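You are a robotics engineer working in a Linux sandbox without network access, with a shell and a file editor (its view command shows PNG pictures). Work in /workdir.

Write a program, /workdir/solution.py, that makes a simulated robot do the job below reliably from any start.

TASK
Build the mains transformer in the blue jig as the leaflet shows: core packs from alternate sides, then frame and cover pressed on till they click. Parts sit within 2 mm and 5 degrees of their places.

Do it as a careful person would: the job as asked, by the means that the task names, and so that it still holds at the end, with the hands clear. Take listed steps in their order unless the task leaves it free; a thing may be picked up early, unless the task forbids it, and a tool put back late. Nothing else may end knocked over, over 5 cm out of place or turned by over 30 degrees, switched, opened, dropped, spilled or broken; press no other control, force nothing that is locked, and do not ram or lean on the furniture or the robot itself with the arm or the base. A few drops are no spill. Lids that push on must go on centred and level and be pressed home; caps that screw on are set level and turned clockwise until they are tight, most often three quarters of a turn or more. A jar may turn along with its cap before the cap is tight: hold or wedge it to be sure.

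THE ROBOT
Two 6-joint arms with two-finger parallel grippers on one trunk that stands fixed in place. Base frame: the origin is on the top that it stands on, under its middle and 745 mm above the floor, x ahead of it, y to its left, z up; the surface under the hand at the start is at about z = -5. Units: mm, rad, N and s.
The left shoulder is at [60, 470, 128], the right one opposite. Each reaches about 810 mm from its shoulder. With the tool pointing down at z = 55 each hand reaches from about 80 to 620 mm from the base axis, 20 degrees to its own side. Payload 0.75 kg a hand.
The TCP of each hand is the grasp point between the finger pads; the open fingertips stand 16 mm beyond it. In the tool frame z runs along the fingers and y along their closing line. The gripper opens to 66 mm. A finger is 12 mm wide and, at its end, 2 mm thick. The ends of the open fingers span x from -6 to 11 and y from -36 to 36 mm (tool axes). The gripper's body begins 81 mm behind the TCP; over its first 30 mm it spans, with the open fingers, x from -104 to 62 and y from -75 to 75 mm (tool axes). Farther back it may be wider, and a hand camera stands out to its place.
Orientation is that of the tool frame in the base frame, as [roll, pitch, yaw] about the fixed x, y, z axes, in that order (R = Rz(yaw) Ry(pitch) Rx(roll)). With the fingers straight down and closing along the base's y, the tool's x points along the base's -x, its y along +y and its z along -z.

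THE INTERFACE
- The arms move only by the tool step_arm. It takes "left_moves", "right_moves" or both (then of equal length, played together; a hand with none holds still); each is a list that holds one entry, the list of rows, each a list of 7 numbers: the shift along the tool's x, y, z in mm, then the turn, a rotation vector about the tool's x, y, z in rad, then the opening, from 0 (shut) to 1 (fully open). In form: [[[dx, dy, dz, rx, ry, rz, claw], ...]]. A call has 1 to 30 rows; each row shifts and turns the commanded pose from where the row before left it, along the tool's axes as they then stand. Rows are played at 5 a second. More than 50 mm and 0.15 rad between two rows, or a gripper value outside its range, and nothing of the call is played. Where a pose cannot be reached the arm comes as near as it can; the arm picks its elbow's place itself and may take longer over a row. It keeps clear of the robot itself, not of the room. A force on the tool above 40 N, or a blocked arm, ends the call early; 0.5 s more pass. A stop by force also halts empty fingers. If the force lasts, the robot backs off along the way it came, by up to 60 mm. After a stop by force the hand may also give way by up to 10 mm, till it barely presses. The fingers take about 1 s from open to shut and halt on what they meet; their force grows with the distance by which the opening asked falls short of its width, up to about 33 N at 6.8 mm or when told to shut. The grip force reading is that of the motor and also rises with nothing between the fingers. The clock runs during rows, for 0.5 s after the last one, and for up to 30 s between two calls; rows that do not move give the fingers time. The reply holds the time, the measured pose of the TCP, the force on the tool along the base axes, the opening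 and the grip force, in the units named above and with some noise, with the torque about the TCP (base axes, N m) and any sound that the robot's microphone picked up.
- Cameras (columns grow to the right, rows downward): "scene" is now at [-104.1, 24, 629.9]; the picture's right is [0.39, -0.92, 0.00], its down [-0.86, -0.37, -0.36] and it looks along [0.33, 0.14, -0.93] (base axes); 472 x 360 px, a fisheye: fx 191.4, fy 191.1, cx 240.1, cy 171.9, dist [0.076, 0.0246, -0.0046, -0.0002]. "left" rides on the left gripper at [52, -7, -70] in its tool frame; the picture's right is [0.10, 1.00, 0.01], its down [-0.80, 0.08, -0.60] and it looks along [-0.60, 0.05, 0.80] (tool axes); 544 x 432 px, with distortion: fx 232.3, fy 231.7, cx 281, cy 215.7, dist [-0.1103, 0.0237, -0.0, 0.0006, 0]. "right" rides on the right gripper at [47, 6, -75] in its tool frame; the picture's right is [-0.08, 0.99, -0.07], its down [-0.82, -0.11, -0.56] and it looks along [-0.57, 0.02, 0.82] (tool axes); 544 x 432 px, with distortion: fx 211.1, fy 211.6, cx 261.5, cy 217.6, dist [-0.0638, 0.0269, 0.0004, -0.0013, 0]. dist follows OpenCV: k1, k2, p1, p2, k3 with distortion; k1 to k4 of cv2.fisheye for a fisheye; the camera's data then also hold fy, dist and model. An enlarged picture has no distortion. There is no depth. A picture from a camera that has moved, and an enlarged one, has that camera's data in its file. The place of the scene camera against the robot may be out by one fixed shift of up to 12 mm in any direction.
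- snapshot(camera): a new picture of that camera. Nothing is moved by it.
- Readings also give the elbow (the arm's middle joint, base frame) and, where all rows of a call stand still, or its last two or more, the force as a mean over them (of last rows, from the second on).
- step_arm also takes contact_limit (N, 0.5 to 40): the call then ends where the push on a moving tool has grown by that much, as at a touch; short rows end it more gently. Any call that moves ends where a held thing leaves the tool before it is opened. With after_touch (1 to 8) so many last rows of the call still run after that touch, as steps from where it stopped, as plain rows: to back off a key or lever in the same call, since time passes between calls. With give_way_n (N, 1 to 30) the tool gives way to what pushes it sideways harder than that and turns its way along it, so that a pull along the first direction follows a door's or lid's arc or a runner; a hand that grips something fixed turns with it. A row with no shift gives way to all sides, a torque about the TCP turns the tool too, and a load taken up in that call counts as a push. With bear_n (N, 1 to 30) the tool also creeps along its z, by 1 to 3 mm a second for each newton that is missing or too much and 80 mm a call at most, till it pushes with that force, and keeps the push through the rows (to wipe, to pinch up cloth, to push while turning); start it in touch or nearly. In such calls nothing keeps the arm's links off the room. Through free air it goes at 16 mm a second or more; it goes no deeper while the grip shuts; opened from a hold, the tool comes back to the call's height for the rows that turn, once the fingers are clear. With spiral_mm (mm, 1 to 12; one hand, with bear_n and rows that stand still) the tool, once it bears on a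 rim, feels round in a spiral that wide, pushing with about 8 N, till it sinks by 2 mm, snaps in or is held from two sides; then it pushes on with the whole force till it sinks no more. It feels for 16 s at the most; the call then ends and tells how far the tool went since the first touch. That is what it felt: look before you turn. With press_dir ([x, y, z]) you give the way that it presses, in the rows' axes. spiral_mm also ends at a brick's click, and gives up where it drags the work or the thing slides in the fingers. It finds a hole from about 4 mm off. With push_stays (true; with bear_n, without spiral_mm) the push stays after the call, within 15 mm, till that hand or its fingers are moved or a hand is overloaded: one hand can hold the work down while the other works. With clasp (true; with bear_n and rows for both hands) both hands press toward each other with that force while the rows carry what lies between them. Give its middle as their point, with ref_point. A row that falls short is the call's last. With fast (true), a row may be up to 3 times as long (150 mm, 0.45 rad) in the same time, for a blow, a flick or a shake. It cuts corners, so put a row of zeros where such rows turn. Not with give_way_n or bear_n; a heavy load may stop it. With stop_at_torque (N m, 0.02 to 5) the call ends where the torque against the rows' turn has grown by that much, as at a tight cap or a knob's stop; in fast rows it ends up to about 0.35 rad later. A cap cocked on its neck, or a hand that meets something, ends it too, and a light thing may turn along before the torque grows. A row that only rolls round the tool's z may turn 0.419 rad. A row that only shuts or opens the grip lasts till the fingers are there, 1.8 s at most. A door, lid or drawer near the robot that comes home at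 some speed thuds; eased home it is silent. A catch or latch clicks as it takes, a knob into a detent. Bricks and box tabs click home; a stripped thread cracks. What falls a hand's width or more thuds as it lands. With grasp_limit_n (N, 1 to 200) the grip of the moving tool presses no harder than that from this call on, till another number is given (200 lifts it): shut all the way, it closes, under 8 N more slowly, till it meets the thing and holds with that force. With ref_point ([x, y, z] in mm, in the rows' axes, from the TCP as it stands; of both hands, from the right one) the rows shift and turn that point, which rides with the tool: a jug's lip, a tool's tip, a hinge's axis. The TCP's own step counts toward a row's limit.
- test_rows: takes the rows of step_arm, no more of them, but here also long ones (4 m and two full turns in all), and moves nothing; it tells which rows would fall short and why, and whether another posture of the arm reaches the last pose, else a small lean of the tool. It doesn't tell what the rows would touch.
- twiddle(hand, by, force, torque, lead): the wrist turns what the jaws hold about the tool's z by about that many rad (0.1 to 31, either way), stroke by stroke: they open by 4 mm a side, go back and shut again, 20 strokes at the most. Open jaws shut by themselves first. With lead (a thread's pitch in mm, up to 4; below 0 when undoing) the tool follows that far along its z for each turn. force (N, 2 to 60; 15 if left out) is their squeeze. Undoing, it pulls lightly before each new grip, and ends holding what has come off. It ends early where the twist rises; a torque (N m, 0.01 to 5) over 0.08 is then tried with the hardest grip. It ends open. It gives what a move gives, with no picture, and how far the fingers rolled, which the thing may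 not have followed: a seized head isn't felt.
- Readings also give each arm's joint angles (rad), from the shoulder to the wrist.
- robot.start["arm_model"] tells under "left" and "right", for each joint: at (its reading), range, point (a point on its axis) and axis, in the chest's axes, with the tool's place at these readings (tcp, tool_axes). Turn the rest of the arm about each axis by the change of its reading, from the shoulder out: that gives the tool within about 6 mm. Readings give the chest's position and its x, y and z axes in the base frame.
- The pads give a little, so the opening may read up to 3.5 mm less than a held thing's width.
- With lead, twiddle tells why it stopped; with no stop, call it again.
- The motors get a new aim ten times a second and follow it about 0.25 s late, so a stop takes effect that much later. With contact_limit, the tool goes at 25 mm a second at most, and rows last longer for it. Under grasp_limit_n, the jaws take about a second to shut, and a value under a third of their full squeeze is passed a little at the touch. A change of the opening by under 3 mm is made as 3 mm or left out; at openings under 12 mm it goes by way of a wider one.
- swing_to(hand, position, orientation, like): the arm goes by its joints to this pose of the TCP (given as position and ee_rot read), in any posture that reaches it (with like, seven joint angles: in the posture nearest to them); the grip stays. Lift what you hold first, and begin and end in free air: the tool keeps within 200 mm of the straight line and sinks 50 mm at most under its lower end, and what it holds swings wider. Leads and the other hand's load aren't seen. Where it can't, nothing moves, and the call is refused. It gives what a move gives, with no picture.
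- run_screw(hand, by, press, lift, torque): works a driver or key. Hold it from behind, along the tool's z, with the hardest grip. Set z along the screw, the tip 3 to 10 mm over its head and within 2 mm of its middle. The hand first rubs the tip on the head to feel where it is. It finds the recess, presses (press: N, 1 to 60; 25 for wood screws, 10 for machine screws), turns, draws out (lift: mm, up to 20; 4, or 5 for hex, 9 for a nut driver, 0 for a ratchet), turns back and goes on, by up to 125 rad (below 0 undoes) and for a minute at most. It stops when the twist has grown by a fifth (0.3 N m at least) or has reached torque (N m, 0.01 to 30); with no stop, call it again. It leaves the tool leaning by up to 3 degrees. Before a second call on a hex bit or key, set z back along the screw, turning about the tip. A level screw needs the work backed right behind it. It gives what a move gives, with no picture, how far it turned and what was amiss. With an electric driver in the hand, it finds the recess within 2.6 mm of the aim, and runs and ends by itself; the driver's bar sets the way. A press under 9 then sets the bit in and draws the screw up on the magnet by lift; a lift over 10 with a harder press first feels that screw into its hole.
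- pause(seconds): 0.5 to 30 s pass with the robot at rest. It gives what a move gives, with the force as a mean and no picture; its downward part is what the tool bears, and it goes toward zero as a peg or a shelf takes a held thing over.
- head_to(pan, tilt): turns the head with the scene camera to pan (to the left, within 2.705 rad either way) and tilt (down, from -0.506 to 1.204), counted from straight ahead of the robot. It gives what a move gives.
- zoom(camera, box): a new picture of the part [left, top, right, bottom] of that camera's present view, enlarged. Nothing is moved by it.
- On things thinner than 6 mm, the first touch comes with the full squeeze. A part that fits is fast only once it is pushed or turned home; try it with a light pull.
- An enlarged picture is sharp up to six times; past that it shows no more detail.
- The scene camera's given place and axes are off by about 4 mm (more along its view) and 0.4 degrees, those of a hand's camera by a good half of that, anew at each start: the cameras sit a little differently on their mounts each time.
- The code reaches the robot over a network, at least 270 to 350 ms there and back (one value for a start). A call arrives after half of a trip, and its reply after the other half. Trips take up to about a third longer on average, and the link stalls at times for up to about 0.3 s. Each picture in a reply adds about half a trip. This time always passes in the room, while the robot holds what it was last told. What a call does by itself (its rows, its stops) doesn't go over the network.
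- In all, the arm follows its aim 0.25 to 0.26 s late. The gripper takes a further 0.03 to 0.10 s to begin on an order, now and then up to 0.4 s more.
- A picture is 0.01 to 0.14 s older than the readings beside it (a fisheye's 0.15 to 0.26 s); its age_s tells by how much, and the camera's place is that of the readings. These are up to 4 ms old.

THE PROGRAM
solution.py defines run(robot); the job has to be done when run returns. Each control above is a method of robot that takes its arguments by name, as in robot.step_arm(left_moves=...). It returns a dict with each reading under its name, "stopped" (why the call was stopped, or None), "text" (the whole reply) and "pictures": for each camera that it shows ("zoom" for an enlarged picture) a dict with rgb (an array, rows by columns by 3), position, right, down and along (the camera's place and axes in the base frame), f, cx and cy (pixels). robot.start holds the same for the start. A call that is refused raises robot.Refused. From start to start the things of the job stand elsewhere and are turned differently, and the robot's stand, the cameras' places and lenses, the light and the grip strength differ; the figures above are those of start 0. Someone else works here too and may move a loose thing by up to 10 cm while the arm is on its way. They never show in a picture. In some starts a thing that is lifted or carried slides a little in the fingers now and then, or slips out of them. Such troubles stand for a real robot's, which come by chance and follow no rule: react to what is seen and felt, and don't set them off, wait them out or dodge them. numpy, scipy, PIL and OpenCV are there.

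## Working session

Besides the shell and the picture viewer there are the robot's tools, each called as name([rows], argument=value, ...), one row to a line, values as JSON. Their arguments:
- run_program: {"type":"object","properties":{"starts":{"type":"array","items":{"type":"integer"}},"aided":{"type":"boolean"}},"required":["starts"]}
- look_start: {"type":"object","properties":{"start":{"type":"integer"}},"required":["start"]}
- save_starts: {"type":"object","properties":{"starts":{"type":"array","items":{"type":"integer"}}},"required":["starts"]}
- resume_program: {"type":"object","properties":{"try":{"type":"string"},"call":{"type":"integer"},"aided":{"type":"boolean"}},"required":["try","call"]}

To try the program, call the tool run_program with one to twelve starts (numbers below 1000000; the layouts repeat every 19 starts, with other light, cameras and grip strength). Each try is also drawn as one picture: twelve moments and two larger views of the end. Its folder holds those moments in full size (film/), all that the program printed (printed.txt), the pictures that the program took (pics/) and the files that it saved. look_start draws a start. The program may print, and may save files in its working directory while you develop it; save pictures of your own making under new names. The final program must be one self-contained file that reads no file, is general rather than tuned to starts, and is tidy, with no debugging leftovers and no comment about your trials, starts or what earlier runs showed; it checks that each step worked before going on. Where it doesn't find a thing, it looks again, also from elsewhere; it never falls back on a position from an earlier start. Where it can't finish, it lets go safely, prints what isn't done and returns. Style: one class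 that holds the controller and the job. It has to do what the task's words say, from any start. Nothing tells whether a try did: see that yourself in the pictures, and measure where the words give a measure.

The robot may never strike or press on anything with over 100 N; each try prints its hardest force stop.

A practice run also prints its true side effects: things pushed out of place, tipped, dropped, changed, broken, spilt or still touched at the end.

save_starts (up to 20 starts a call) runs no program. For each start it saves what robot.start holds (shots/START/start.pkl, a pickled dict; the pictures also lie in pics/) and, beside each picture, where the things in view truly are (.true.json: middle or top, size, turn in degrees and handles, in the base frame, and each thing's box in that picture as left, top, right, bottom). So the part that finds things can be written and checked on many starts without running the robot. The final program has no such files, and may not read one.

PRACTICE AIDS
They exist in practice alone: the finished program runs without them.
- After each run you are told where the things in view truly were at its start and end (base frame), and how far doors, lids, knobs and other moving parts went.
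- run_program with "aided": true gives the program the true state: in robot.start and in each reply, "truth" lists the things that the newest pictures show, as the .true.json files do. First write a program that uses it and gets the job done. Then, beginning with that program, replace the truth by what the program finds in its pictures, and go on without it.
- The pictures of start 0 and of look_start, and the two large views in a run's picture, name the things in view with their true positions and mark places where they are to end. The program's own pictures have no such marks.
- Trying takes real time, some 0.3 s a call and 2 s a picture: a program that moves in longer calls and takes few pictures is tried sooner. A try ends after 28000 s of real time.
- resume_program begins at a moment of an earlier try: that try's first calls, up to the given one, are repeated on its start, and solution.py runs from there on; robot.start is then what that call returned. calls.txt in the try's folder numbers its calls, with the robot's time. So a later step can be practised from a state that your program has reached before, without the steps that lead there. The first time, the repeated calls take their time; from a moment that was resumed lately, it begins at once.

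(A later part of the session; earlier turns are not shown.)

```bash
cd /workdir && cat src/g_look.py
```

```text
    # ---- looking with a hand camera

    def zoom(self, camera, lens, points):
        """An enlarged picture that covers points given in the camera's frame."""
        uv, size = project(lens, points), np.array(lens["rgb"].shape[1::-1])
        low, high = np.clip(uv.min(0), 0, size - 60), np.clip(uv.max(0), 60, size)
        centre, half = (low + high) / 2, np.maximum((high - low) / 2, 30)
        box = np.r_[np.maximum(centre - half, 0), np.minimum(centre + half, size)]
        return self.robot.zoom(camera=camera, box=box.astype(int).tolist())["pictures"]["zoom"]

    def camera(self):
        return self.tool() @ self.arm.mount_fix @ self.arm.mount

    def hand_view(self, points, margin):
        local = apply(inv(self.camera()), points)[:, None] + block(both(margin), both(margin), [0])
        picture = self.zoom(self.arm.hand, self.arm.lens, local.reshape(-1, 3))
        return make_view(picture, self.tool() @ self.arm.mount_fix @ inv(self.read())
                         @ camera_pose(picture))

    def in_hand(self):
        return moved(self.held, self.tool())

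    def in_the_way(self, body):
        """What may hide parts of a body from the hand camera."""
        near = [b for b in self.things() + ([self.in_hand()] if self.held else [])
                if norm(middle(b) - middle(body)) < 170
                and (b.shape is not body.shape or norm(middle(b) - middle(body)) > 5)]
        return [Body(fingers_shape(self.opening()), self.tool()), *near]

    def calibrate_camera(self):
        """Finds how the camera truly sits against the fingers."""
        view = self.hand_view([self.tool()[:3, 3]], 55)
        fingers = Body(fingers_shape(self.opening()), self.tool())
        guesses = [moved(fingers, frame(at=view.pose[:3, 2] * d)) for d in range(-8, 9, 2)]
        best = max((fit(view, guess, (), spread(3, 3, 0.004, 0.004), fingers.pose, 1.0)
                    for guess in sweep(view, guesses, (), 9, 3, 0.5, 1.0)),
                   key=lambda found: found.support)
        DBG.view('fingers', view, [best.body], (), best.support, gap(fingers.pose, best.body.pose))  # dbg
        if best.support > 0.5:
            self.arm.mount_fix = inv(best.body.pose) @ fingers.pose @ self.arm.mount_fix
            self.arm.calibrated = True

    def sensitivity(self, body, slots):
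        """How the seen pose of a body departs from the believed one with each unknown."""
        q, tool, at = self.joints(), self.tool(), body.pose[:3, 3]
        joints = jacobian(self.arm.shoulder, q + self.arm.errors[:6], at) @ self.sag(q)
        axes = np.kron(np.eye(2), tool[:3, :3])
        axes[:3, 3:] = np.cross(tool[:3, :3].T, at - tool[:3, 3]).T
        rates = np.zeros((6, len(self.doubt)))
        rates[:, self.arm.slots] = -np.c_[joints, axes, axes]
        rates[:3, SCALE_SLOT] = self.camera()[:3, 3] - at
        rates[:, slots] = np.eye(6)
        return rates

    def forget(self, slots, doubt, keep=0.0):
        """Lets what is known of some unknowns fade towards a given doubt."""
        self.doubt[slots] *= keep
        self.doubt[:, slots] *= keep
        self.doubt[slots, slots] += (1 - keep ** 2) * np.square(doubt)

    def learn(self, body, slots, found):
        """Updates the arms' errors, the scale, the jig and a body from a sight of it."""
        errors, scale, jig = [arm.errors for arm in self.arms], self.scale, self.jig
        seen, information = inv(self.camera()) @ found.body.pose, found.information[:6, :6]
        noise = spread(0.1, 0.1, 0.002, 0.002)[:6, :6]
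        weight = np.linalg.solve(9 * np.eye(6) + information @ noise, information)
        change, now = np.zeros(len(self.doubt)), body

        def corrected(old, by):
            return Body(old.shape, nudged(old.pose, by), self.scale)

        for _ in range(3):
            rates = self.sensitivity(now, slots)
            gain = self.doubt @ rates.T @ np.linalg.solve(
                np.eye(6) + weight @ rates @ self.doubt @ rates.T, weight)
            sighted = self.camera() @ frame(seen[:3, :3], seen[:3, 3] * self.scale / scale)
            change = gain @ (gap(now.pose, sighted) + rates @ change)
            for arm, before in zip(self.arms, errors):
                arm.errors = before + change[arm.slots]
            self.scale = scale * np.exp(change[SCALE_SLOT])
            self.jig, now = corrected(jig, change[JIG_SLOTS]), corrected(body, change[slots])
        self.doubt -= gain @ rates @ self.doubt
        self.doubt = (self.doubt + self.doubt.T) / 2
        return now

    def match(self, view, body, doubt, axis=(0, 0, 1)):
        """The best fit of a body that may be off by a doubt, turned mainly about one axis."""
        others, sight = self.in_the_way(body), middle(body) - view.pose[:3, 3]
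        far, size = norm(sight), norm(body.shape.high - body.shape.low) / 2
        reach = 3 * np.sqrt(np.linalg.eigvalsh(doubt[:3, :3])[-1])
        cell = float(np.clip(reach / 12, 0.5, size / 30))

        def steps(limit, step):
            count = min(int(limit / step), 7)
            return np.arange(-count, count + 1) * max(step, limit / 7)

        turns = steps(3 * np.sqrt(axis @ doubt[3:6, 3:6] @ axis), 2 * cell / size)
        depths = steps(2.5 * np.sqrt(sight @ doubt[:3, :3] @ sight) / far ** 2, 2.5 * cell / size)
        guesses = [moved(rocked(body, np.multiply(axis, angle)), frame(at=sight * share))
                   for angle in turns for share in depths]
        starts = [body]
        if reach > 2:
            starts += sweep(view, guesses, others, reach, 3, cell, 2 * cell)
        fits = [fit(view, start, others, doubt, body.pose, 2 * cell) for start in starts]

        def merit(seen):
            off = gap(body.pose, seen.pose)
            return likeness(view, seen, others) - 0.005 * off @ np.linalg.solve(doubt[:6, :6], off)

        best = max((f._replace(support=merit(f.body)) for f in fits), key=lambda f: f.support)
        DBG.view('match ' + body.shape.name, view, [best.body], others, best.support, gap(body.pose, best.body.pose), prior=body, doubt=doubt)  # dbg
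        return best

    def locate(self, body, slots, also=()):
        """Looks at a body and learns from it; None if it isn't there."""
        self.steady()
        if not (self.arm.calibrated or self.held):
            self.calibrate_camera()
        travelled = norm(gap(self.arm.looked_from, self.read()) * [1, 1, 1, 150, 150, 150])
        keep = np.exp(-(travelled + 3) / 150)
        self.forget(self.arm.slots[16:], ARM_DOUBT[16:], keep)
        self.arm.errors[16:] *= keep
        self.arm.looked_from = self.read()
        body = body._replace(scale=self.scale)
        rates, doubt = self.sensitivity(body, slots), spread(0.5, 0.5, 0.004, 0.006)
        doubt[:6, :6] += 1.5 * rates @ self.doubt @ rates.T
        margin = 6 + 2.5 * np.sqrt(np.diag(doubt)[:2].max())
        self.view = self.hand_view(np.concatenate([corners(b) for b in (body, *also)]), margin)
        found = self.match(self.view, body, doubt)
        if found.support < 0.55 or (body.shape is I_PACK and hue_share(
                self.view, found.body, self.in_the_way(body),
                table_colour(self.view.picture["rgb"])) < 0.25):
            return None
        return self.learn(body, slots, found)

    def viewpoints(self, point, heights, margin):
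        """Joint angles with some room at which the camera sees a point between the fingers."""
        eye, poses = (self.arm.mount_fix @ self.arm.mount)[:3, 3], []
        for height, pitch, yaw in itertools.product(heights, (0, -0.3, 0.3), range(0, 360, 30)):
            pose = turn(z=yaw * DEG) @ DOWN @ turn(y=pitch)
            sight = pose[:3, :3] @ ((20, 0, TIP[2]) - eye)
            pose = frame(at=point - apply(pose, eye)) @ pose
            poses.append(frame(at=sight * (self.table() + height - pose[2, 3]) / sight[2]) @ pose)
        return [self.joints_for(pose) for pose in poses if self.room_at(pose) > margin]

    def calibrate_arm(self):
        """Looks at the jig from several sides, which shows the errors of the arm's joints.

        Tells how often the jig was seen.
        """
        visited, sights = [], 0
        for heights, margin in (((190, 260), 45), ((130, 190), 25), ((120, 230), 20),
                                ((120,), 20)):
            poses = self.viewpoints(self.jig.pose[:3, 3], heights, margin)
            if not poses:
                continue
            q = max(poses, key=lambda q: min(
                (norm((q - v) * (2, 2, 2, 1, 2, 0.6)) for v in visited),
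                default=-norm(q - self.joints())))
            visited.append(q)
            self.travel(q)
            sights += self.locate(self.jig, JIG_SLOTS) is not None
            DBG.say('cal', self.arm.hand, self.arm.errors[:10] * 1e3, self.scale, self.jig.pose[:3, 3], yaw_of(self.jig.pose) / DEG)  # dbg
        return sights

    # ---- looking with the scene camera

    def overview(self, pan):
        self.note(self.robot.head_to(pan=float(pan), tilt=1.15))
        self.scene = self.robot.snapshot(camera="scene")["pictures"]["scene"]
        return self.scene

    def scene_view(self, point, half):
        """An enlarged view of the table about a point, past the camera's pole."""
        pan = np.clip(np.round(np.arctan2(point[1], point[0] + 30) / 0.75), -3, 3) * 0.75
        if abs(pan - self.reading["head pan, tilt"][0]) > 0.1:
            self.overview(pan)
        around = point + block((-half, 0, half), (-half, 0, half), [0])
        picture = self.zoom("scene", self.scene,
                            apply(inv(self.scene_fix @ camera_pose(self.scene)), around))
        return make_view(picture, self.scene_fix @ camera_pose(picture))

    def find_jig(self):
        for pan in (0.0, 1.5, -1.5, 0.75, -0.75, 2.25, -2.25):
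            picture = self.overview(pan)
            _, tone = table_plan(picture, np.arange(-100, 400, 10), np.arange(-300, 300, 10), 0)
            for slab in blue_slabs(picture, np.median(tone, (0, 1)), 5):
                view = self.scene_view(slab[:3, 3], 140)
                guesses = [Body(JIG, shift(z=20) @ slab @ turn(z=a * DEG), scale)
                           for a in range(-8, 9, 2) for scale in np.arange(0.88, 1.13, 0.03)]
                for guess in sweep(view, guesses, [POLE], 30, 3, 2):
                    found = fit(view, grounded(view, guess, -5), [POLE],
                                spread(20, 0.5, 0.003, 0.1, 0.05), reach=4)
                    DBG.view('scene jig', view, [found.body], [POLE], found.support)  # dbg
                    if found.support > 0.65:
                        pose = found.body.pose
                        self.jig = placed(found.body, flat(*pose[:3, 3], yaw_of(pose)))
                        self.scale, self.scene_jig = found.body.scale, pose[:3, 3]
                        return
        raise RuntimeError("the jig was not found")

    def find_leaflet(self):
        """Finds the leaflet, and lets the jig's x run from its reader's left to right."""
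        found = []
        for pan in (2.25, 0.0, -2.25, 1.2, -1.2):
            found.append(match_leaflet(self.overview(pan), self.table(), self.jig.pose[:3, 3]))
            if found[-1][0] > 0.7:
                break
        score, leaflet = max(found, key=lambda item: item[0])
        DBG.say('leaflet', score, leaflet.pose[:3, 3], yaw_of(leaflet.pose) / DEG)  # dbg
        if score < 0.5:
            raise RuntimeError("the leaflet was not found")
        self.fixtures.append(leaflet)
        if leaflet.pose[:3, 0] @ self.jig.pose[:3, 0] < 0:
            self.jig = placed(self.jig, self.jig.pose @ turn(z=np.pi))

    # ---- finding the parts

    def busy_spots(self, view, centre, white, fingers):
        """The spots of a tile that show something, their hues and what hides them."""
        for spot in centre + block(*[np.arange(-105, 106, 70)] * 2, [0]):
            points, others = spot + block(*[np.arange(-36, 37, 2)] * 2, [15]), []
            for body in (*self.fixtures, *fingers):
                hidden = hides(body, view.pose[:3, 3], points, 8)
                points, others = points[~hidden], others + [body] * bool(hidden.any())
            uv = pixels(view, points)
            uv = (uv[inside(view, uv)] / 2).astype(int)
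            if len(uv) < 100:
                continue
            hue = hues(colours(view, points), white)
            if (edge_maps(view, 2)[:, uv[:, 1], uv[:, 0]].max(0) > 0.5).sum() >= 25:
                yield spot, hue, others + [b for b in self.things() if clearance(b, spot) < 80]
            elif len(uv) > 1300 and hue["grey"].mean() > 0.97 and all(
                    norm(spot - known) > 50 for known in self.free_spots):
                self.free_spots.append(spot)

    def levels(self, spot, disorder):
        """The heights over the table at which a part may lie about a spot."""
        levels = [0]
        if disorder == LEANING and clearance(self.jig, spot) < 40:
            top = max((corners(part)[:, 2].max() for part in self.built), default=0)
            near = np.abs(spot - self.jig.pose[:3, 3])[:2].max() < 55
            levels += list(DECK + np.arange(-3, top * near, 20))
        return levels

    def scan(self, view, centre, shapes, disorder, fingers=()):
        """Rates where parts might lie in one tile of the table."""
        white, found = table_colour(view.picture["rgb"]), []
        for spot, hue, others in self.busy_spots(view, centre, white, fingers):
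            for shape, level in itertools.product(shapes, self.levels(spot, disorder)):
                if hue[shape.hue].sum() < 15:
                    continue
                resting = is_pack(shape) and disorder < LEANING
                guesses = [set_on(Body(shape, pose, 1.0 if is_rest(shape) else self.scale),
                                  spot + (0, 0, level + REST * resting))
                           for pose in attitudes(shape, disorder)]
                for score, body in search(view, guesses, 42, others, white, disorder == LEANING):
                    if resting and not on_rest(view, body, white):
                        body = grounded(view, body, spot[2])
                    found.append((score, body))
        DBG.view('scan', view, [b for s, b in found if s > 0.5], fingers, max([s for s, b in found], default=0), doubt=centre)  # dbg
        return found

    def missing(self):
        """The shapes of the things that still matter and whose places are not known."""
        shapes = RESTS + [step.shape for step in STEPS[len(self.built):]]
        for part in self.loose:
            del shapes[[shape.name for shape in shapes].index(part.shape.name)]
        return {shape.name: shape for shape in shapes}

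    def can_lie(self, body):
        """Whether a body has room where it is and something to lie on."""
        parts = [part for part in self.loose if not is_rest(part.shape)]
        for part in [] if is_rest(body.shape) else parts:
            below = middle(body)[2] < corners(part)[:, 2].max()
            if twins(body, part) or (below and overlap(body, part, -5)):
                return False
        if (any(collides(body, other) for other in self.things())
                or any(clearance(other, middle(body)) < 0 for other in self.fixtures)):
            return False
        sunk = moved(body, shift(z=-8))
        return corners(sunk)[:, 2].min() < self.table() + REST or any(
            collides(sunk, other) for other in self.things())

    def adopt(self, found, least):
        """Takes the best of what a scan has found for the missing things."""
        for score, body in sorted(found, key=lambda item: (item[1].shape is I_PACK, -item[0])):
            body = body if leans(body) else levelled(body)
            refuted = sum(b.shape is body.shape and overlap(body, b, -5) for b in self.phantoms)
            if (score > least + 0.1 * refuted and body.shape.name in self.missing()
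                    and self.can_lie(body)):
                self.loose.append(body)
                self.first_seen.setdefault(body.shape.name, middle(body))
                DBG.say('found', body.shape.name, score, middle(body), yaw_of(body.pose) / DEG, body.pose[2, :3])  # dbg

    def tiles(self):
        return sorted(block((-170, 110, 390), (-420, -140, 140, 420), [self.table()]),
                      key=lambda centre: np.arctan2(centre[1], centre[0] + 30))

    def survey(self, centres, shapes, disorder, least=0.5):
        """Looks tiles of the table over with the scene camera."""
        self.park()
        self.adopt([item for centre in centres for item in self.scan(
            self.scene_view(centre, 180), centre, shapes, disorder)], least)

    def scout(self, centre, shapes, disorder, least=0.65):
        """Looks one tile of the table over with a hand camera, each time from another side."""
        centre = np.array([*centre[:2], self.table()])
        for arm in sorted(self.arms, key=lambda arm: norm(arm.shoulder - centre)):
            self.use(arm)
            poses = self.viewpoints(centre, (150,), 20)
            if poses:
                break
        else:
            return
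        self.scouted.append(min(poses, key=lambda q: norm(q - self.joints()) + 5 * sum(
            np.exp(-norm((q - before) * (5, 5, 5, 1, 1, 0.5))) for before in self.scouted)))
        self.set_claw(FULL_OPENING)
        self.travel(self.scouted[-1])
        view = self.hand_view(centre + block(both(110), both(110), [0]), 10)
        fingers = [Body(fingers_shape(self.opening()), self.tool())]
        for shape in shapes:
            if shape.name in self.missing():
                self.adopt(self.scan(view, centre, [shape], disorder, fingers), least)

    def look_for(self, shape, last_seen, disorder=UPRIGHT):
        """Looks for a part around where it was last seen, and everywhere if there is no other."""
        near = np.array([*last_seen[:2], self.table()])
        close = [(self.scout, near, disorder, 0.75), (self.survey, [near], UPRIGHT, 0.8),
                 (self.scout, near, LEANING, 0.65), (self.scout, near, LEANING, 0.6)]
        grid = sorted(block(range(-200, 601, 160), range(-560, 561, 160), [self.table()]),
                      key=lambda centre: norm(centre - near))
        wide = [(self.survey, self.tiles(), LYING, 0.65)]
        wide += [(self.scout, centre, LEANING, 0.65) for centre in grid]
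        for k, (look, where, how, least) in enumerate(close + wide):
            if shape.name not in self.missing() or (k >= len(close) and self.parts(shape)):
                return
            look(where, [shape], how, least)

    def parts(self, shape):
        """The loose parts of a shape, with their numbers."""
        return [item for item in enumerate(self.loose) if item[1].shape is shape]

    def find_parts(self):
        """The scene camera finds the parts; a hand camera makes sure of the packs."""
        self.survey(self.tiles(), [COIL, FRAME, COVER, E_PACK, I_PACK], UPRIGHT)
        for pack, rest in zip((E_PACK, I_PACK), RESTS):
            spots = np.array([middle(part) for _, part in self.parts(pack)])
            self.loose = [part for part in self.loose if part.shape is not pack]
            for _ in range(2):
                if len(spots) and {pack.name, rest.name} & set(self.missing()):
                    centre = spots[norms(spots - spots[0]) < 140].mean(0)
                    self.scout(centre, [pack, rest], UPRIGHT, 0.6)
```

```bash
cd /workdir && head -c 29000 src/h_job.py
```

```text
    # ---- choosing a grasp

    def grips(self, shape):
        """Costs and tool poses, in the part's frame, of the ways to hold it in the jig."""
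        for (yaw, dear), (x, z, off), pitch in itertools.product(*GRIPS[shape.name], PITCHES):
            yield dear + off, tips_at(flat(x * self.scale, 0, z * self.scale, yaw * DEG), pitch)

    def any_grips(self, shape):
        """The same for all the ways in which a part can be carried."""
        yaws, spots = GRIPS[shape.name]
        for k, side, pitch in itertools.product(range(4), (0, -1, 1), np.arange(-31, 32) * 0.1):
            aside = side * OFF_CENTRE[shape.name][k % 2]
            if aside or not side:
                spot = turn(z=k * 90 * DEG) @ shift(aside * self.scale, 0, spots[0][1] * self.scale)
                unusual = all((k * 90 - yaw) % 180 for yaw, _ in yaws)
                yield 0.7 * unusual + 0.8 * abs(side), tips_at(spot, pitch)

    def width(self, shape, grip):
        return WIDTHS[shape.name][np.abs(grip[:2, 1]).argmax()] * self.scale

    def site(self, step):
        """A part's place on the jig; the later parts follow the coil's play in its pocket."""
        place = frame(step.pose[:3, :3], step.pose[:3, 3] * self.scale)
        if step.shape is COIL:
            return place
        coil = self.built[0].pose
        play = np.clip(apply(coil, (0, 0, 45))[:2], -0.7, 0.7)
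        return flat(*play, 0, yaw_of(coil)) @ place

    def entry(self, step):
        return self.site(step) @ frame(at=np.multiply(ENTRY[step.shape.name], self.scale))

    def arrival(self, step):
        return self.entry(step) @ shift(*ARRIVAL[step.shape.name])

    def strain(self, *tools):
        """How awkward these tool poses are; infinite if one of them cannot be taken."""
        room, lean = np.inf, lean_of(tools[0])
        for tool in tools:
            room = min(room, self.room_at(tool)) if lean < MOST_LEAN else 0
            if room < 3:
                return np.inf
        q = self.joints_for(tools[0])
        return (2 * max(0, abs(q[5]) - 2.6) + 2 * max(0, 1.0 - q[2]) + 0.5 * lean + 1.5 * lean ** 2
                + 0.04 * max(0, 20 - room) + 0.1 * max(0, 10 - room))

    def pick_cost(self, part, grip, index=None):
        """How awkward it is to take a part with this grip, between its neighbours."""
        pick, width = part.pose @ grip, self.width(part.shape, grip)
        hover, opening = pick @ shift(z=-HOVER), min(FULL_OPENING, width + 14)
        cost = self.strain(pick, hover)
        if cost == np.inf:
            return cost
        spare = min(leeway([self.joints_for(pick)], opening),
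                    leeway([self.joints_for(hover)], FULL_OPENING))
        cost += 0.3 * max(0, 8 - spare) if spare > -1 else np.inf
        points = apply(pick, np.r_[finger_backs(width), finger_backs(opening)])
        raised = corners(part)[:, 2].min() > self.table() + REST / 2
        room = min(points[:, 2].min() + 3 - self.table(), *(
            clearance(body, points).min()
            for k, body in enumerate([*self.loose, *self.assembly(), self.jig, *self.fixtures])
            if k != index and not (raised and is_rest(body.shape))))
        return cost + 0.4 * max(0, 5 - room) + 4 * (room < 0)

    def each_arm(self):
        """Lets each arm be the working one in turn, for planning; gives the cost of the change."""
        working = self.arm
        for self.arm in self.arms:
            yield 0.2 * (self.arm is not working)
        self.arm = working

    def plans(self, step, parts):
        """The ways to take one of these loose parts straight to its place."""
        poses = [self.jig.pose @ pose(step) for pose in (self.site, self.entry, self.arrival)]
        poses.append(shift(z=25) @ poses[-1])
        turned = [(index, rocked(part, (0, 0, angle))) for index, part in parts
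                  for angle in (0, np.pi)[:1 if part.shape is E_PACK else 2]
                  if up_of(part)[2] > 0 and not leans(part)]
        plans = []
        for change in self.each_arm():
            for cost, grip in self.grips(step.shape):
                cost += change + self.strain(*(pose @ grip for pose in poses))
                plans += [Plan(cost + self.pick_cost(part, grip, k), self.arm, k, part, grip)
                          for k, part in turned if cost < np.inf]
        return cheapest(plans)

    def relays(self, step, parts):
        """The ways to take one of these parts and set it down where it lies better."""
        holds = []
        for change in self.each_arm():
            holds += [Plan(cost + change + self.pick_cost(part, grip, k), self.arm, k, part, grip)
                      for cost, grip in self.any_grips(step.shape) for k, part in parts]
        return self.with_berths(step, cheapest(holds))

    def clear_spots(self, part):
        """Spots on the table that have been seen empty, first those between a part and the jig."""
        near = 0.7 * self.jig.pose[:3, 3] + 0.3 * middle(part)
        return sorted((spot for spot in self.free_spots if all(
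            clearance(body, spot + (0, 0, 5)) > 55 for body in self.things() + self.fixtures)),
            key=lambda spot: norm(spot - near))

    def with_berths(self, step, holds):
        """Adds to ways of holding a part where to set it down: upright, if the hand can."""
        plans = []
        for face in sorted(FACES, key=tilt_of):
            fitting = sorted((hold for hold in holds if lean_of(face @ hold.grip) < MOST_LEAN),
                             key=lambda hold: hold.cost + 2 * lean_of(face @ hold.grip) ** 2)[:12]
            for spot in self.clear_spots(fitting[0].part)[:16] if fitting else []:
                for yaw in np.arange(0, 360, 45) * DEG:
                    berth = set_on(Body(step.shape, turn(z=yaw) @ face, self.scale), spot)
                    ways = cheapest([
                        hold._replace(cost=hold.cost + self.pick_cost(berth, hold.grip))
                        for _ in self.each_arm() for hold in fitting if hold.arm is self.arm])
                    onward = [4.0]
                    if ways and face is FACES[0]:
                        onward = [plan.cost for plan in self.plans(step, [(None, berth)])]
                    plans += [way._replace(cost=way.cost + more + 2, berth=berth)
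                              for way, more in zip(ways, onward[:1])]
                if len(plans) > 8:
                    break
            if plans:
                break
        return cheapest(plans)

    # ---- taking a part

    def inspect(self, index):
        """Measures a loose part and its neighbours from above; False if it isn't there."""
        tilt = 0.003 + 0.08 * leans(self.loose[index])
        self.forget(PART_SLOTS, (7, 7, 6, tilt, tilt, 0.04))
        near = [k for k, b in enumerate(self.loose)
                if k != index and overlap(b, self.loose[index], 25) and not is_rest(b.shape)]
        part = self.locate(self.loose[index], PART_SLOTS, [self.loose[k] for k in near])
        if part is None:
            return False
        self.loose[index] = part
        for k in near:
            other = self.loose[k]
            found = self.match(self.view, other, spread(5, 2.5, 0.005, 0.04))
            if found.support > 0.7:
                self.loose[k] = found.body
        if part.shape is I_PACK or (part.shape is COIL and not up_of(part)[2]):
            same, other = (self.match(self.view, body, spread(1.5, 1, tilt, 0.01))
                           for body in (part, lookalike(part)))
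            if other.support > same.support + 0.05:
                self.loose[index] = other.body
        return True

    def grasp(self, index, grip):
        """Takes a part that has just been measured from above; False if it has gone.

        A grasp that fails is not tried again in the same way.
        """
        part = self.loose[index]
        width = self.width(part.shape, grip)
        clear = TIP[2] + 6 - apply(inv(part.pose @ grip), corners(part))[:, 2].min()
        self.arm.refused.append(self.joints_for(part.pose @ grip))
        self.set_claw(width + 14)
        self.glide(part.pose @ grip @ shift(z=-clear - 2), 6.0)
        part = self.locate(part, PART_SLOTS)
        if part is None:
            return False
        self.loose[index], pick = part, part.pose @ grip
        self.settle(pick @ shift(z=-clear), 1.5, 3.0)
        self.glide(pick, 2.5)
        self.settle(pick, 1.0, 0.8)
        relative, around = inv(self.tool()) @ part.pose, norm(self.miss(pick)[:3]) < 3
        if around:
            self.set_claw(0)
        DBG.say('closed', self.opening(), width, self.reading[self.arm.hand + '_grip_force'], self.miss(pick)[:3])  # dbg
        if not around or abs(self.opening() + 1 - width) > 4:
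            raise RuntimeError(f"the fingers did not close on the {part.shape.name}")
        del self.loose[index], self.arm.refused[-1]
        self.grip = grip
        self.held = placed(part, nudged(inv(grip), gap(inv(grip), relative) * (1, 0, 1, 0, 1, 0)))
        if part.shape is E_PACK and overlap(part, self.assembly()[0]):
            self.glide(part.pose @ shift(-30) @ grip)
        self.rise(18)
        return True

    def holding(self):
        return self.held and abs(self.opening() + 1 - self.width(self.held.shape, self.grip)) < 5

    def check_held(self, play=0.2):
        """Measures how the part sits in the fingers, where it may have slid down or turned."""
        self.steady()
        self.held = self.held._replace(scale=self.scale)
        part, tool = self.in_hand(), self.tool()
        if not self.holding():
            raise RuntimeError(f"the {part.shape.name} slipped out of the fingers")
        view, axes, fits = self.hand_view(corners(part), 12), np.eye(7), []
        if len(outline(view, part, self.in_the_way(part))[0]) < 40:
            return
        axes[:6, :6] = np.kron(np.eye(2), tool[:3, :3])
        for aside, pitch in ((play, 0.025), (4, 0.18)):
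            doubt = np.diag(np.square([aside, play / 2, aside, 0.01, pitch, 0.01, 0]))
            found = self.match(view, part, axes @ doubt @ axes.T + spread(0, 3, 0, 0), tool[:3, 1])
            fits.append(found._replace(support=found.support - 0.06 * len(fits)))
            if found.support > 0.8:
                break
        found = max(fits, key=lambda found: found.support)
        grip = inv(found.body.pose) @ tool
        slid = gap(self.grip @ frame(at=TIP), grip @ frame(at=TIP))
        credible = found.support > 0.4 and norm(slid[:3]) < 14
        if credible:
            self.held = placed(part, inv(grip))
        if not credible or norm(slid[3:]) > 0.25:
            self.chances = 0
            raise RuntimeError(f"the {part.shape.name} has shifted in the fingers")

    def obstructs(self, part):
        """Whether a loose part lies on the jig or on another part."""
        return overlap(part, self.jig, -5) or any(
            overlap(part, other, -5) and middle(part)[2] > middle(other)[2] + 3
            for other in self.loose if not is_rest(other.shape))

    def fetch(self, step):
        """Tries to get a part for this step into a hand."""
        if not self.parts(step.shape):
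            self.look_for(step.shape, self.first_seen.get(step.shape.name, self.jig.pose[:3, 3]))
        parts = self.parts(step.shape)
        if not parts:
            raise LookupError(f"no {step.shape.name} can be found")
        parts = [(index, part) for index, part in parts if self.obstructs(part)] or parts
        plans = self.plans(step, parts)
        if not plans or plans[0].cost > 4:
            plans = cheapest(plans + self.relays(step, parts))
        if not plans:
            self.distrust(parts[0][0])
            raise RuntimeError(f"no hand can take the {step.shape.name}")
        cost, arm, index, part, grip, berth = plans[0]
        DBG.say('plan', cost, arm.hand, part.pose[:3, 3], grip[:3, 0], len(plans), berth and berth.pose[:3, 3])  # dbg
        self.loose[index] = part
        self.use(arm)
        self.set_claw(FULL_OPENING)
        self.travel(part.pose @ grip @ shift(z=-HOVER))
        before, there = self.pick_cost(part, grip, index), self.inspect(index)
        if there and self.pick_cost(self.loose[index], grip, index) > before + 1.5:
            return
        if there and self.grasp(index, grip):
            self.chances = 0 if berth else 2
            self.check_held(0.8)
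        else:
            self.rise(50)
            self.distrust(index)

    def distrust(self, index):
        """Looks anew for a part that doesn't seem to be where it was seen."""
        self.phantoms.append(self.loose.pop(index))
        self.look_for(self.phantoms[-1].shape, middle(self.phantoms[-1]))

    def release(self):
        """Opens the fingers where the hand stands, without strain in the arm."""
        self.held = None
        self.play([self.joints()])
        self.set_claw(self.opening() + 14)

    def set_down(self, berth):
        """Lowers the held part onto the table."""
        self.lower(inv(self.jig.pose) @ shift(z=-10) @ berth.pose, 0.6)
        part = levelled(self.in_hand())
        self.loose.append(set_on(part, (*middle(part)[:2], self.table())))
        self.release()
        self.rise(40)

    def lay_aside(self, step):
        """Sets the held part down where it can be taken afresh."""
        hold = Plan(0, self.arm, None, self.in_hand(), inv(self.held.pose))
        plans = self.with_berths(step, [hold])
        if not plans:
            raise LookupError(f"there is no place to set the {step.shape.name} down")
        DBG.say('berth', plans[0].cost, middle(plans[0].berth), up_of(plans[0].berth))  # dbg
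        self.travel(shift(z=20) @ plans[0].berth.pose @ inv(self.held.pose))
        self.set_down(plans[0].berth)

    # ---- putting a part in its place

    def aim(self, place):
        """The tool pose that brings the held part to a place on the jig."""
        return self.jig.pose @ place @ inv(self.held.pose)

    def off(self, place):
        """How far the held part is from a place on the jig, along the place's axes."""
        return gap(frame(), inv(self.jig.pose @ place) @ self.in_hand().pose)

    def watch(self):
        """Measures the jig and the held part from where the hand is."""
        if self.held:
            self.check_held()
        for _ in range(2):
            if self.locate(self.jig, JIG_SLOTS):
                return
            self.forget(JIG_SLOTS, (5, 5, 3, 0, 0, 0.03), 0.7)
        raise RuntimeError("the jig was not seen")

    def lower(self, place, hardest, close=0.8):
        """Lowers the held part bit by bit, pushing harder (N) where it sticks.

        Tells whether it has come close (mm) to the height of its place.
        """
        force = 0.0
        while force <= hardest:
            height = -self.miss(self.aim(place))[2]
            DBG.say('lower', force, self.off(place) * DBG.U, self.reading[self.arm.hand + '_force'])  # dbg
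            if height < close:
                return True
            if force:
                self.trim(self.aim(shift(z=height - 1) @ place), 0.4, 2, (0, 0, -force))
            else:
                self.glide(self.aim(shift(z=max(height - 5, close - 1.8)) @ place), 2.0)
            sunk = height + self.miss(self.aim(place))[2]
            force = 0.0 if sunk > (1.5 if force else 3) else 1.3 * force + 0.25
        return False

    def slide(self, place):
        """Slides the held pack towards the coil, easing it sideways where it catches."""
        ahead, force = (self.jig.pose @ place)[:3, 0], 0.0
        while force <= 3:
            short = -self.off(place)[0]
            DBG.say('slide', force, self.off(place) * DBG.U, self.reading[self.arm.hand + '_force'])  # dbg
            if short < 0.6:
                return True
            if force:
                self.trim(self.aim(place @ shift(min(1 - short, 0))), 0.4, 1,
                          force * ahead - (0, 0, 0.3))
            else:
                self.glide(self.aim(place @ shift(min(8 - short, 0), 0, 0.5)), 2.0)
            gained = short + self.off(place)[0]
            force = 0.0 if gained > (2 if force else 4) else 1.2 * force + 0.2
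        return False

    def press(self):
        """Presses down harder and harder until it clicks."""
        q = self.joints()
        for force in np.arange(4, 40, 2.0):
            if self.clicked or norm(self.reading[self.arm.hand + "_force"]) > 33:
                break
            self.play([q] * 2, (0, 0, -force))
            DBG.say('press', force, self.reading[self.arm.hand + '_force'], gap(forward(self.arm.shoulder, q), self.read()) * DBG.U)  # dbg
        self.play([self.joints()] * 2)

    def insert(self, step):
        """Brings the held part from its entry to its place; tells whether it got there."""
        place = self.site(step)
        if step.shape.name in CLICKING:
            if self.lower(place, 6, 2.5):
                self.press()
            return self.clicked
        for _ in range(3):
            arrived = self.slide(place) if is_pack(step.shape) else self.lower(place, 3)
            if arrived:
                self.settle(self.aim(place), 0.7, 1.0, (0, 0, -0.3), 6)
            self.watch()
            DBG.say('seen', self.off(place) * DBG.U)  # dbg
            off = np.abs(self.off(place)[:3]).max()
            if off < 1.2 or not arrived:
                break
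        return off < 2.5

    def put(self, step):
        """Puts the held part in its place on the jig."""
        self.clicked, self.chances = False, self.chances - 1
        self.travel(self.aim(self.arrival(step)))
        self.watch()
        self.settle(self.aim(self.entry(step)), 2, 2)
        self.watch()
        self.settle(self.aim(self.entry(step)), 0.5, 1.2)
        self.way_out = self.aim(self.entry(step))
        if step.shape is E_PACK:
            self.settle(self.aim(self.entry(step) @ shift(z=-2)), 0.5, 0.7, (0, 0, -0.1))
        self.jammed = not self.insert(step)
        if self.jammed:
            raise RuntimeError(f"the {step.shape.name} would not go home")
        self.leave_in_jig()

    def leave_in_jig(self):
        self.built.append(moved(self.in_hand(), inv(self.jig.pose)))
        self.way_out, self.clicked = None, False
        self.release()
        self.rise(22)

    # ---- checking the work

    def measure(self, k):
        """Measures where a part sits on the jig; gives how far that is from its place."""
        part = self.assembly()[k]
        view = self.hand_view(corners(part), 14)
        for doubt, least in ((spread(1.0, 0.6, 0.008, 0.03), 0.6), (spread(5, 2, 0.03, 0.1), 0.75)):
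            found = self.match(view, part, doubt)
            if found.support > least:
                self.built[k] = moved(found.body, inv(self.jig.pose))
                DBG.say('RESULT', k, part.shape.name, gap(frame(), inv(self.site(STEPS[k])) @ self.built[k].pose) * DBG.U)  # dbg
                return gap(frame(), inv(self.site(STEPS[k])) @ self.built[k].pose)
        return np.full(6, np.inf)

    def pinch(self, spot):
        """Closes the fingers on the core at a spot of the jig, which squares what they meet.

        Gives the width that they felt.
        """
        plans = []
        for change in self.each_arm():
            for yaw, pitch in itertools.product((0, np.pi), PITCHES):
                grip = tips_at(spot @ turn(z=yaw), pitch)
                cost = self.strain(self.jig.pose @ grip, shift(z=40) @ self.jig.pose @ grip)
                turning = norm(self.joints_for(self.jig.pose @ grip) - self.joints())
                plans.append(Plan(cost + change + 0.02 * turning, self.arm, None, None, grip))
        if not cheapest(plans):
            return 0.0
        plan = cheapest(plans)[0]
        self.use(plan.arm)
        self.set_claw(FULL_OPENING)
        above = max(corners(part)[:, 2].max() for part in self.built[1:]) - spot[2, 3]
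        self.travel(shift(z=above + 20) @ self.jig.pose @ plan.grip)
        self.watch()
        self.settle(shift(z=above + 7) @ self.jig.pose @ plan.grip, 1.5, 3)
        self.settle(self.jig.pose @ plan.grip, 0.7, 1.2)
        self.set_claw(0)
        DBG.say('pinched', self.opening() / self.scale, self.miss(self.jig.pose @ plan.grip)[:3])  # dbg
        width = (self.opening() + 1) / self.scale
        self.release()
        self.rise(above + 20)
        self.watch()
        return width

    def close_layer(self, k):
        """Squeezes the I pack of this step against its E pack; tells whether both were felt."""
        spot = self.site(STEPS[k]) @ flat(18 * self.scale, 0, 2.5, np.pi / 2)
        return abs(self.pinch(spot) - 45) < 1.5

    def square(self, k):
        """Squares the layer that this I pack completes; tells whether it sits well."""
        felt = False
        for left in range(4, -1, -1):
            self.measure(0)
            e_off, i_off = self.measure(k - 1), self.measure(k)
            seen = np.inf not in (e_off[0], i_off[0])
            if left and (min(e_off[0], i_off[0]) < -0.8 if seen else not felt):
                felt = self.close_layer(k)
                if not (felt or seen):
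                    break
            elif left and 1.0 < abs(i_off[1]) < np.inf:
                self.pinch(self.site(STEPS[k]) @ shift(4.5 * self.scale, 0, 2.5))
            else:
                break
        return (np.abs([e_off, i_off]) < TOLERANCE).all() if seen else felt

    def check(self, step):
        """Looks whether the part that has just been put sits as it should."""
        k = len(self.built) - 1
        self.watch()
        if step.shape is I_PACK:
            good = self.square(k)
        else:
            if step.shape is not COVER and k:
                self.measure(0)
            slack = np.multiply(TOLERANCE, 2 if step.shape is E_PACK else 1)
            good = (np.abs(self.measure(k)) < slack).all()
        DBG.truth('', self.jig.pose[:3, 3])  # dbg
        if not good and step.shape.name in CLICKING:
            print(f"The {step.shape.name} has clicked, but was not seen in its place.")
        elif not good:
            self.loose.append(moved(self.built.pop(), self.jig.pose))
            raise RuntimeError(f"the {step.shape.name} does not sit in its place")

    # ---- after a mishap

    def free_hand(self):
        """Gets the hand clear of the work after a mishap."""
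        if self.held and self.clicked:
            self.leave_in_jig()
        way_out, self.way_out = self.way_out, None
        if self.held and not self.holding():
            self.lost, self.held = self.in_hand(), None
        if not (self.held or self.arm.claw):
            self.set_claw(self.opening() + 14)
        elif self.held and way_out is not None:
            self.glide(way_out)
        if leeway([self.joints()], self.opening()) < 3:
            self.play([self.joints_for(shift(z=35) @ self.tool() @ shift(z=-10))])
        elif self.tool()[2, 3] < self.table() + 150:
            self.rise(45 if self.arm.adrift or not self.held else 25)
        if self.arm.adrift:
            self.reset_command()

    def recover(self):
        """Looks anew at a part that has been dropped, and at what it may have fallen on."""
        self.free_hand()
        if self.lost:
            spot = np.r_[middle(self.lost)[:2], self.table()]
            self.loose = [part for part in self.loose
                          if part.shape is not self.lost.shape or norm(middle(part) - spot) > 60]
            self.look_for(self.lost.shape, spot, LEANING)
        self.lost, self.troubled = None, False

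    def stand_down(self):
        """Sets down what is still held, on a clear spot if it can, and parks the arm."""
        failures = (RuntimeError, LookupError, self.robot.Refused)
        with contextlib.suppress(*failures):
            self.free_hand()
            if self.held:
                self.lay_aside(STEPS[self.checked])
        with contextlib.suppress(*failures):
            if self.held:
                self.set_down(set_on(self.in_hand(), (*middle(self.in_hand())[:2], self.table())))
            self.park()

    # ---- the job

    def fold_arms(self):
        for self.arm in self.arms:
            q = self.joints()
            self.play(self.along([q, np.r_[q[0], PARKED[1:5], q[5]], PARKED], 27))
            self.reset_command()

    def calibrate(self):
        """Calibrates both arms on the jig, which also shows the scene camera's error."""
        sights = 0
        for arm in self.arms:
            self.use(arm)
            sights += self.calibrate_arm()
        if not sights:
            raise RuntimeError("no hand camera has seen the jig")
        error = self.jig.pose[:3, 3] - self.scene_jig
        self.scene_fix = shift(*error[:2])
        self.fixtures[-1] = moved(self.fixtures[-1], frame(at=error))
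        DBG.checkpoint(self, 'calibrated')  # dbg

    def advance(self):
        """Works on the leaflet's next step; False if that is not done yet."""
        step = STEPS[self.checked]
        DBG.checkpoint(self, step.shape.name)  # dbg
        if len(self.built) == self.checked and not self.held:
            if self.jammed and step.shape is FRAME:
                self.jammed = False
                for k in range(self.checked - 1, 0, -2):
                    self.close_layer(k)
            self.fetch(step)
        if self.held and self.chances:
            DBG.checkpoint(self, 'held')  # dbg
            self.put(step)
        elif self.held:
            self.lay_aside(step)
        if len(self.built) == self.checked:
            return False
        self.check(step)
        self.checked += 1
        return True

    def persist(self, attempt, tries=4):
        """Repeats an attempt until it is through, and sorts things out after each mishap."""
        for _ in range(tries):
            try:
                if self.troubled:
                    self.recover()
                if attempt() is not False:
                    return
            except (RuntimeError, self.robot.Refused) as mishap:
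                print(f"Mishap in step {self.checked + 1}: {mishap}.")
                self.troubled = True
                DBG.say('MISHAP', mishap); DBG.checkpoint(self, 'mishap')  # dbg
        raise LookupError("too many tries have failed")

    def build(self):
        try:
            for stage in (self.fold_arms, self.find_jig, self.find_leaflet, self.calibrate,
                          self.find_parts):
                if DBG.restore(self): break  # dbg
                self.persist(stage)
            self.overview(0.0)  # dbg
            while self.checked < len(STEPS):
                self.persist(self.advance, 16)
            DBG.checkpoint(self, 'done')  # dbg
            self.persist(self.park)
            print("The transformer is built; the frame and the cover have clicked.")
        except LookupError as reason:
            self.stand_down()
            undone = ", ".join(step.shape.name for step in STEPS[self.checked:])
            print(f"Stopped, as {reason}.  Not done: {undone or 'parking the arms'}.")


def run(robot):
    robot = DBG.wrap(robot, globals())  # dbg
    TransformerBuilder(robot).build()
```

```bash
cd /workdir && tail -c +29001 src/h_job.py
```

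```text
(no output)
```

```bash
cd /workdir && cat ed.py lg.py show.py exp.py make.py; ls dev; cat dev/lib.py; cat dev/x5.py; ls runs | tail -20
```

```text
import glob
def rep(a,b,count=1):
    hits=[f for f in glob.glob('/workdir/src/*.py') if a in open(f).read()]
    assert len(hits)==1,(len(hits),a)
    s=open(hits[0]).read(); assert count==0 or s.count(a)==count,(s.count(a),a)
    open(hits[0],'w').write(s.replace(a,b))
def redef(name,text):
    """replace a whole def (function or method) by name"""
    import re
    hits=[(f,m) for f in glob.glob('/workdir/src/*.py') for m in re.finditer(r'^( {0,4})def %s\('%name,open(f).read(),re.M)]
    assert len(hits)==1,(len(hits),name)
    f,m=hits[0]; s=open(f).read(); n=len(m[1])
    e=re.search(r'\n\n+ {0,%d}\S'%n,s[m.end():]); end=m.end()+e.start() if e else len(s.rstrip('\n'))
    t=text.strip('\n')
    open(f,'w').write(s[:m.start()]+t+s[end:] if t else s[:m.start()].rstrip('\n')+s[end:])
"""lg.py run start [from to] [regex]"""
import sys,re,glob
f=glob.glob(f'/workdir/runs/{int(sys.argv[1]):03d}_start{sys.argv[2]}/log.txt')[0]
a,b=(int(sys.argv[3]),int(sys.argv[4])) if len(sys.argv)>4 else (0,99999)
pat=sys.argv[5] if len(sys.argv)>5 else sys.argv[3] if len(sys.argv)==4 else '.'
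for l in open(f):
    m=re.match(r'\[(\d+)\]',l)
    if m and a<=int(m[1])<=b and re.search(pat,l): print(re.sub(r'(\.\d)\d+(?=[^\[]*\])',r'\1',re.sub(' +',' ',l.strip()))[:330])
"""show.py run start width views...  (n or a-b; suffix r = raw)"""
import sys; sys.path.insert(0,'/workdir/dev')
from lib import *
run,s,w=sys.argv[1],sys.argv[2],int(sys.argv[3]); ims=[]
for a in sys.argv[4:]:
    if ':' in a: s,a=a.split(':')
    raw=a.endswith('r'); a=a.rstrip('r')
    for n in range(int(a.split('-')[0]),int(a.split('-')[-1])+1):
        d=load(run,s,n); im=draw(d.view,[] if raw else d.bodies,d.others,k=min(w/d.view.size[0],.85*w/d.view.size[1]))
        cv2.putText(im,f'{s}:{n} {d.tag} {d.score:.2f}',(3,12),0,.42,(255,0,255),1); ims.append(im)
save(tile(ims,max(1,1500//w)))
"""exp.py file : solution.py = sources + experiment"""
import sys,subprocess
subprocess.run(['python','/workdir/make.py'])
open('/workdir/solution.py','a').write('\n\n'+open(sys.argv[1]).read())
import glob,sys,re
parts=[open(f).read().strip('\n') for f in sorted(glob.glob('/workdir/src/[a-z]_*.py'))]
s=''
for p in parts: s+=('' if not s else '\n\n' if p.startswith(' ') else '\n\n\n')+p
s+='\n'
if 'final' in sys.argv: s=''.join(l for l in s.splitlines(True) if not l.rstrip().endswith('# dbg'))
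else: s=s.replace('import itertools\n','import itertools\nimport sys; sys.path.insert(0, "/workdir/dev"); import dbg as DBG\n',1)
compile(s,'solution.py','exec'); open('/workdir/solution.py','w').write(s); print(len(s.splitlines()),'lines')
B.pkl
M0.pkl
M19.pkl
W.pkl
__pycache__
ba.py
base.py
cal1.py
cal2.py
cal3.py
cal4.py
creep.py
dbg.py
dims.py
e1.py
e2.py
fing.py
held1.py
held2.py
ident.py
jig.py
lib.py
loose1.py
mv.py
mv2.py
o1.txt
o2.txt
rob.py
scan2.py
scan3.py
shapes_param.py
sl1.py
st1.py
st2.py
st3.py
st4.py
st5.py
st6.py
st7.py
st8.py
st9.py
sv.py
sv0.py
sv1.py
sv2.py
t.py
way1.py
x1.py
x2.py
x3.py
x4.py
x5.py
x6.py
import glob,pickle,json,time,sys,os
exec(compile(''.join(l for f in sorted(glob.glob('/workdir/src/[a-z]_*.py')) for l in open(f) if not l.rstrip().endswith('# dbg')),'src','exec'))
from base import save,tile,start,truth,AB,loadpic
from base import pose as rpose
np.set_printoptions(precision=2,suppress=True,linewidth=170)
SH={s.name:s for s in (*RESTS,JIG,COIL,E_PACK,I_PACK,FRAME,COVER,LEAFLET,STAND,POLE.shape)}
def draw(view,bodies,others=(),k=1.0,stretch=True,col=(0,255,0),im=None):
    if im is None:
        im=view.picture['rgb'].astype(float)
        if stretch:
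            lo,hi=np.percentile(im,[0.5,99.5]); im=(im-lo)/(hi-lo+1e-9)*255
        im=cv2.resize(np.clip(im,0,255).astype(np.uint8),None,fx=k,fy=k,interpolation=cv2.INTER_CUBIC if k>1 else cv2.INTER_AREA)
    for b in bodies:
        P,T=outline(view,b,others)
        for u in (pixels(view,P)+.5)*k-.5: cv2.circle(im,(int(u[0]*16),int(u[1]*16)),9,col,-1,cv2.LINE_AA,4)
    return im
def unpack(p): return Body(SH[p[0]] if isinstance(p[0],str) else fingers_shape(p[0][1]),p[1],p[2])
def rundir(run,s): return glob.glob(f'/workdir/runs/{int(run):03d}_*start{s}')[0]
def load(run,s,n):
    d=SimpleNamespace(**pickle.load(open(f'{rundir(run,s)}/v/{n}.pkl','rb'))); d.pic['rgb']=cv2.imdecode(d.pic['rgb'],1)
    d.view=make_view(d.pic,d.pose); d.bodies=[unpack(b) for b in d.bodies]; d.others=[unpack(b) for b in d.others]; d.prior=d.prior and unpack(d.prior); return d
def plot(series,title='',lim=None,size=(250,250)):
    im=np.full((size[1],size[0],3),255,np.uint8); P=np.concatenate([np.c_[x,y] for x,y in series])
    lo,hi=map(np.array,lim or (P.min(0),P.max(0)))
    f=lambda p:np.c_[(p[:,0]-lo[0])/(hi[0]-lo[0]+1e-9)*(size[0]-10)+5,size[1]-5-(p[:,1]-lo[1])/(hi[1]-lo[1]+1e-9)*(size[1]-10)]
    z=f(np.zeros((1,2)))[0].astype(int); cv2.line(im,(0,int(z[1])),(size[0],int(z[1])),(200,200,200)); cv2.line(im,(int(z[0]),0),(int(z[0]),size[1]),(200,200,200))
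    for (x,y),c in zip(series,[(220,0,0),(0,150,0),(0,0,220),(0,0,0),(200,120,0),(150,0,150)]):
        u=f(np.c_[x,y]); cv2.polylines(im,[(u*16).astype(np.int32)],False,c,1,cv2.LINE_AA,4)
        for p in u: cv2.circle(im,(int(p[0]),int(p[1])),1,c,-1)
    cv2.putText(im,title,(3,12),0,.42,(0,0,0),1); cv2.rectangle(im,(0,0),(size[0]-1,size[1]-1),(0,0,0)); return im
def builder(run,s,call=None):
    """a builder restored from a checkpoint (the last one by default), without a robot"""
    fs=sorted(glob.glob(rundir(run,s)+'/ck/*.pkl'),key=lambda f:int(os.path.basename(f)[:-4]))
    f=fs[-1] if call is None else fs[0] if call==0 else rundir(run,s)+f'/ck/{call}.pkl'
    def dec(x):
        if isinstance(x,tuple) and len(x)==4 and isinstance(x[0],str) and x[0]=='BODY': return Body(SH[x[1]],x[2],x[3])
        return [dec(y) for y in x] if isinstance(x,list) else x
    b=TransformerBuilder.__new__(TransformerBuilder); b.__dict__.update({k:dec(v) for k,v in pickle.load(open(f,'rb')).items()}); return b
import re
def ids(run,s,tag): return [int(m[1]) for l in open(rundir(run,s)+'/log.txt') for m in [re.search(r'V(\d+) '+tag,l)] if m]
U=np.array([1,1,1,57.3,57.3,57.3])
def crop(view,b,others,w=500,h=500,bodies=None):
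    uv=pixels(view,corners(b)); lo=np.maximum(uv.min(0)-10,0); hi=uv.max(0)+10; k=min(w/(hi-lo)[0],h/(hi-lo)[1])
    return np.ascontiguousarray(draw(view,[b] if bodies is None else bodies,others,k=k)[int(lo[1]*k):int(hi[1]*k),int(lo[0]*k):int(hi[0]*k)])
def run(robot):
    import pickle, re
    robot = DBG.wrap(robot, globals())
    b = TransformerBuilder(robot); DBG.restore(b)
    L, R = b.arms
    rng = np.random.default_rng(0); out = []
    def probe(tool, to, claw):
        rows, pose, poses = [], b.arm.command, []
        for k in range(30):
            g = frame(at=np.multiply(to, k)) @ tool; poses.append(g)
            s = inv(pose) @ g; rows.append([*s[:3, 3], *rotvec(s), claw]); pose = g
        r = robot._r.test_rows(**{b.arm.hand + '_moves': [rows]})
        out.append((b.arm.hand, b.arm.shoulder, np.array(poses), claw, r['text'][:400])); pickle.dump(out, open('probe.pkl', 'wb'))
    b.use(L); b.set_claw(66)
    b.travel(np.array([-1.57, -0.2, 2.1, 0, 1.24, 0]))
    v = b.hand_view(block((-100, 200), (330, 500), (0, 130)), 10); DBG.view('stand', v, b.fixtures[1:2], (), 0)
    v = b.scene_view(np.array([40, 450, 50.]), 200); DBG.view('stand', v, b.fixtures[1:2], (), 0)
    for opening, count in ((66, 220), (25, 60)):
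        b.set_claw(opening); n = 0
        while n < count:
            az = rng.uniform(-2.7, -0.3); d = np.array([np.cos(az), np.sin(az), 0])
            lean = rng.choice([0, rng.uniform(0, 1.0)]); side = rng.choice([0, rng.uniform(-0.6, 0.6)])
            rot = turn(z=az) @ turn(y=lean) @ turn(x=side) @ turn(z=rng.uniform(-2.6, 2.6)) @ DOWN
            tool = frame(rot[:3, :3], L.shoulder * (1, 1, 0) + d * (220 + 60 * (az < -2.2)) + (0, 0, rng.uniform(20, 130)))
            if not within_range(inverse(L.shoulder, tool)): continue
            probe(tool, -d * 5, b.arm.claw); n += 1
033_start31
033_start33
033_start34
033_start35
033_start36
033_start37
034_start21
035_start21
036_start11
036_start13
036_start15
036_start2
036_start21
036_start28
036_start30
036_start34
036_start36
036_start37
036_start4
036_start9
```

```bash
cd /workdir && ls; cat dbg*.py 2>/dev/null | head -200
```

```text
dev
ed.py
exp.py
lg.py
make.py
mont.py
old
pics
resume.txt
runs
shots
show.py
solution.py
src
start0
```

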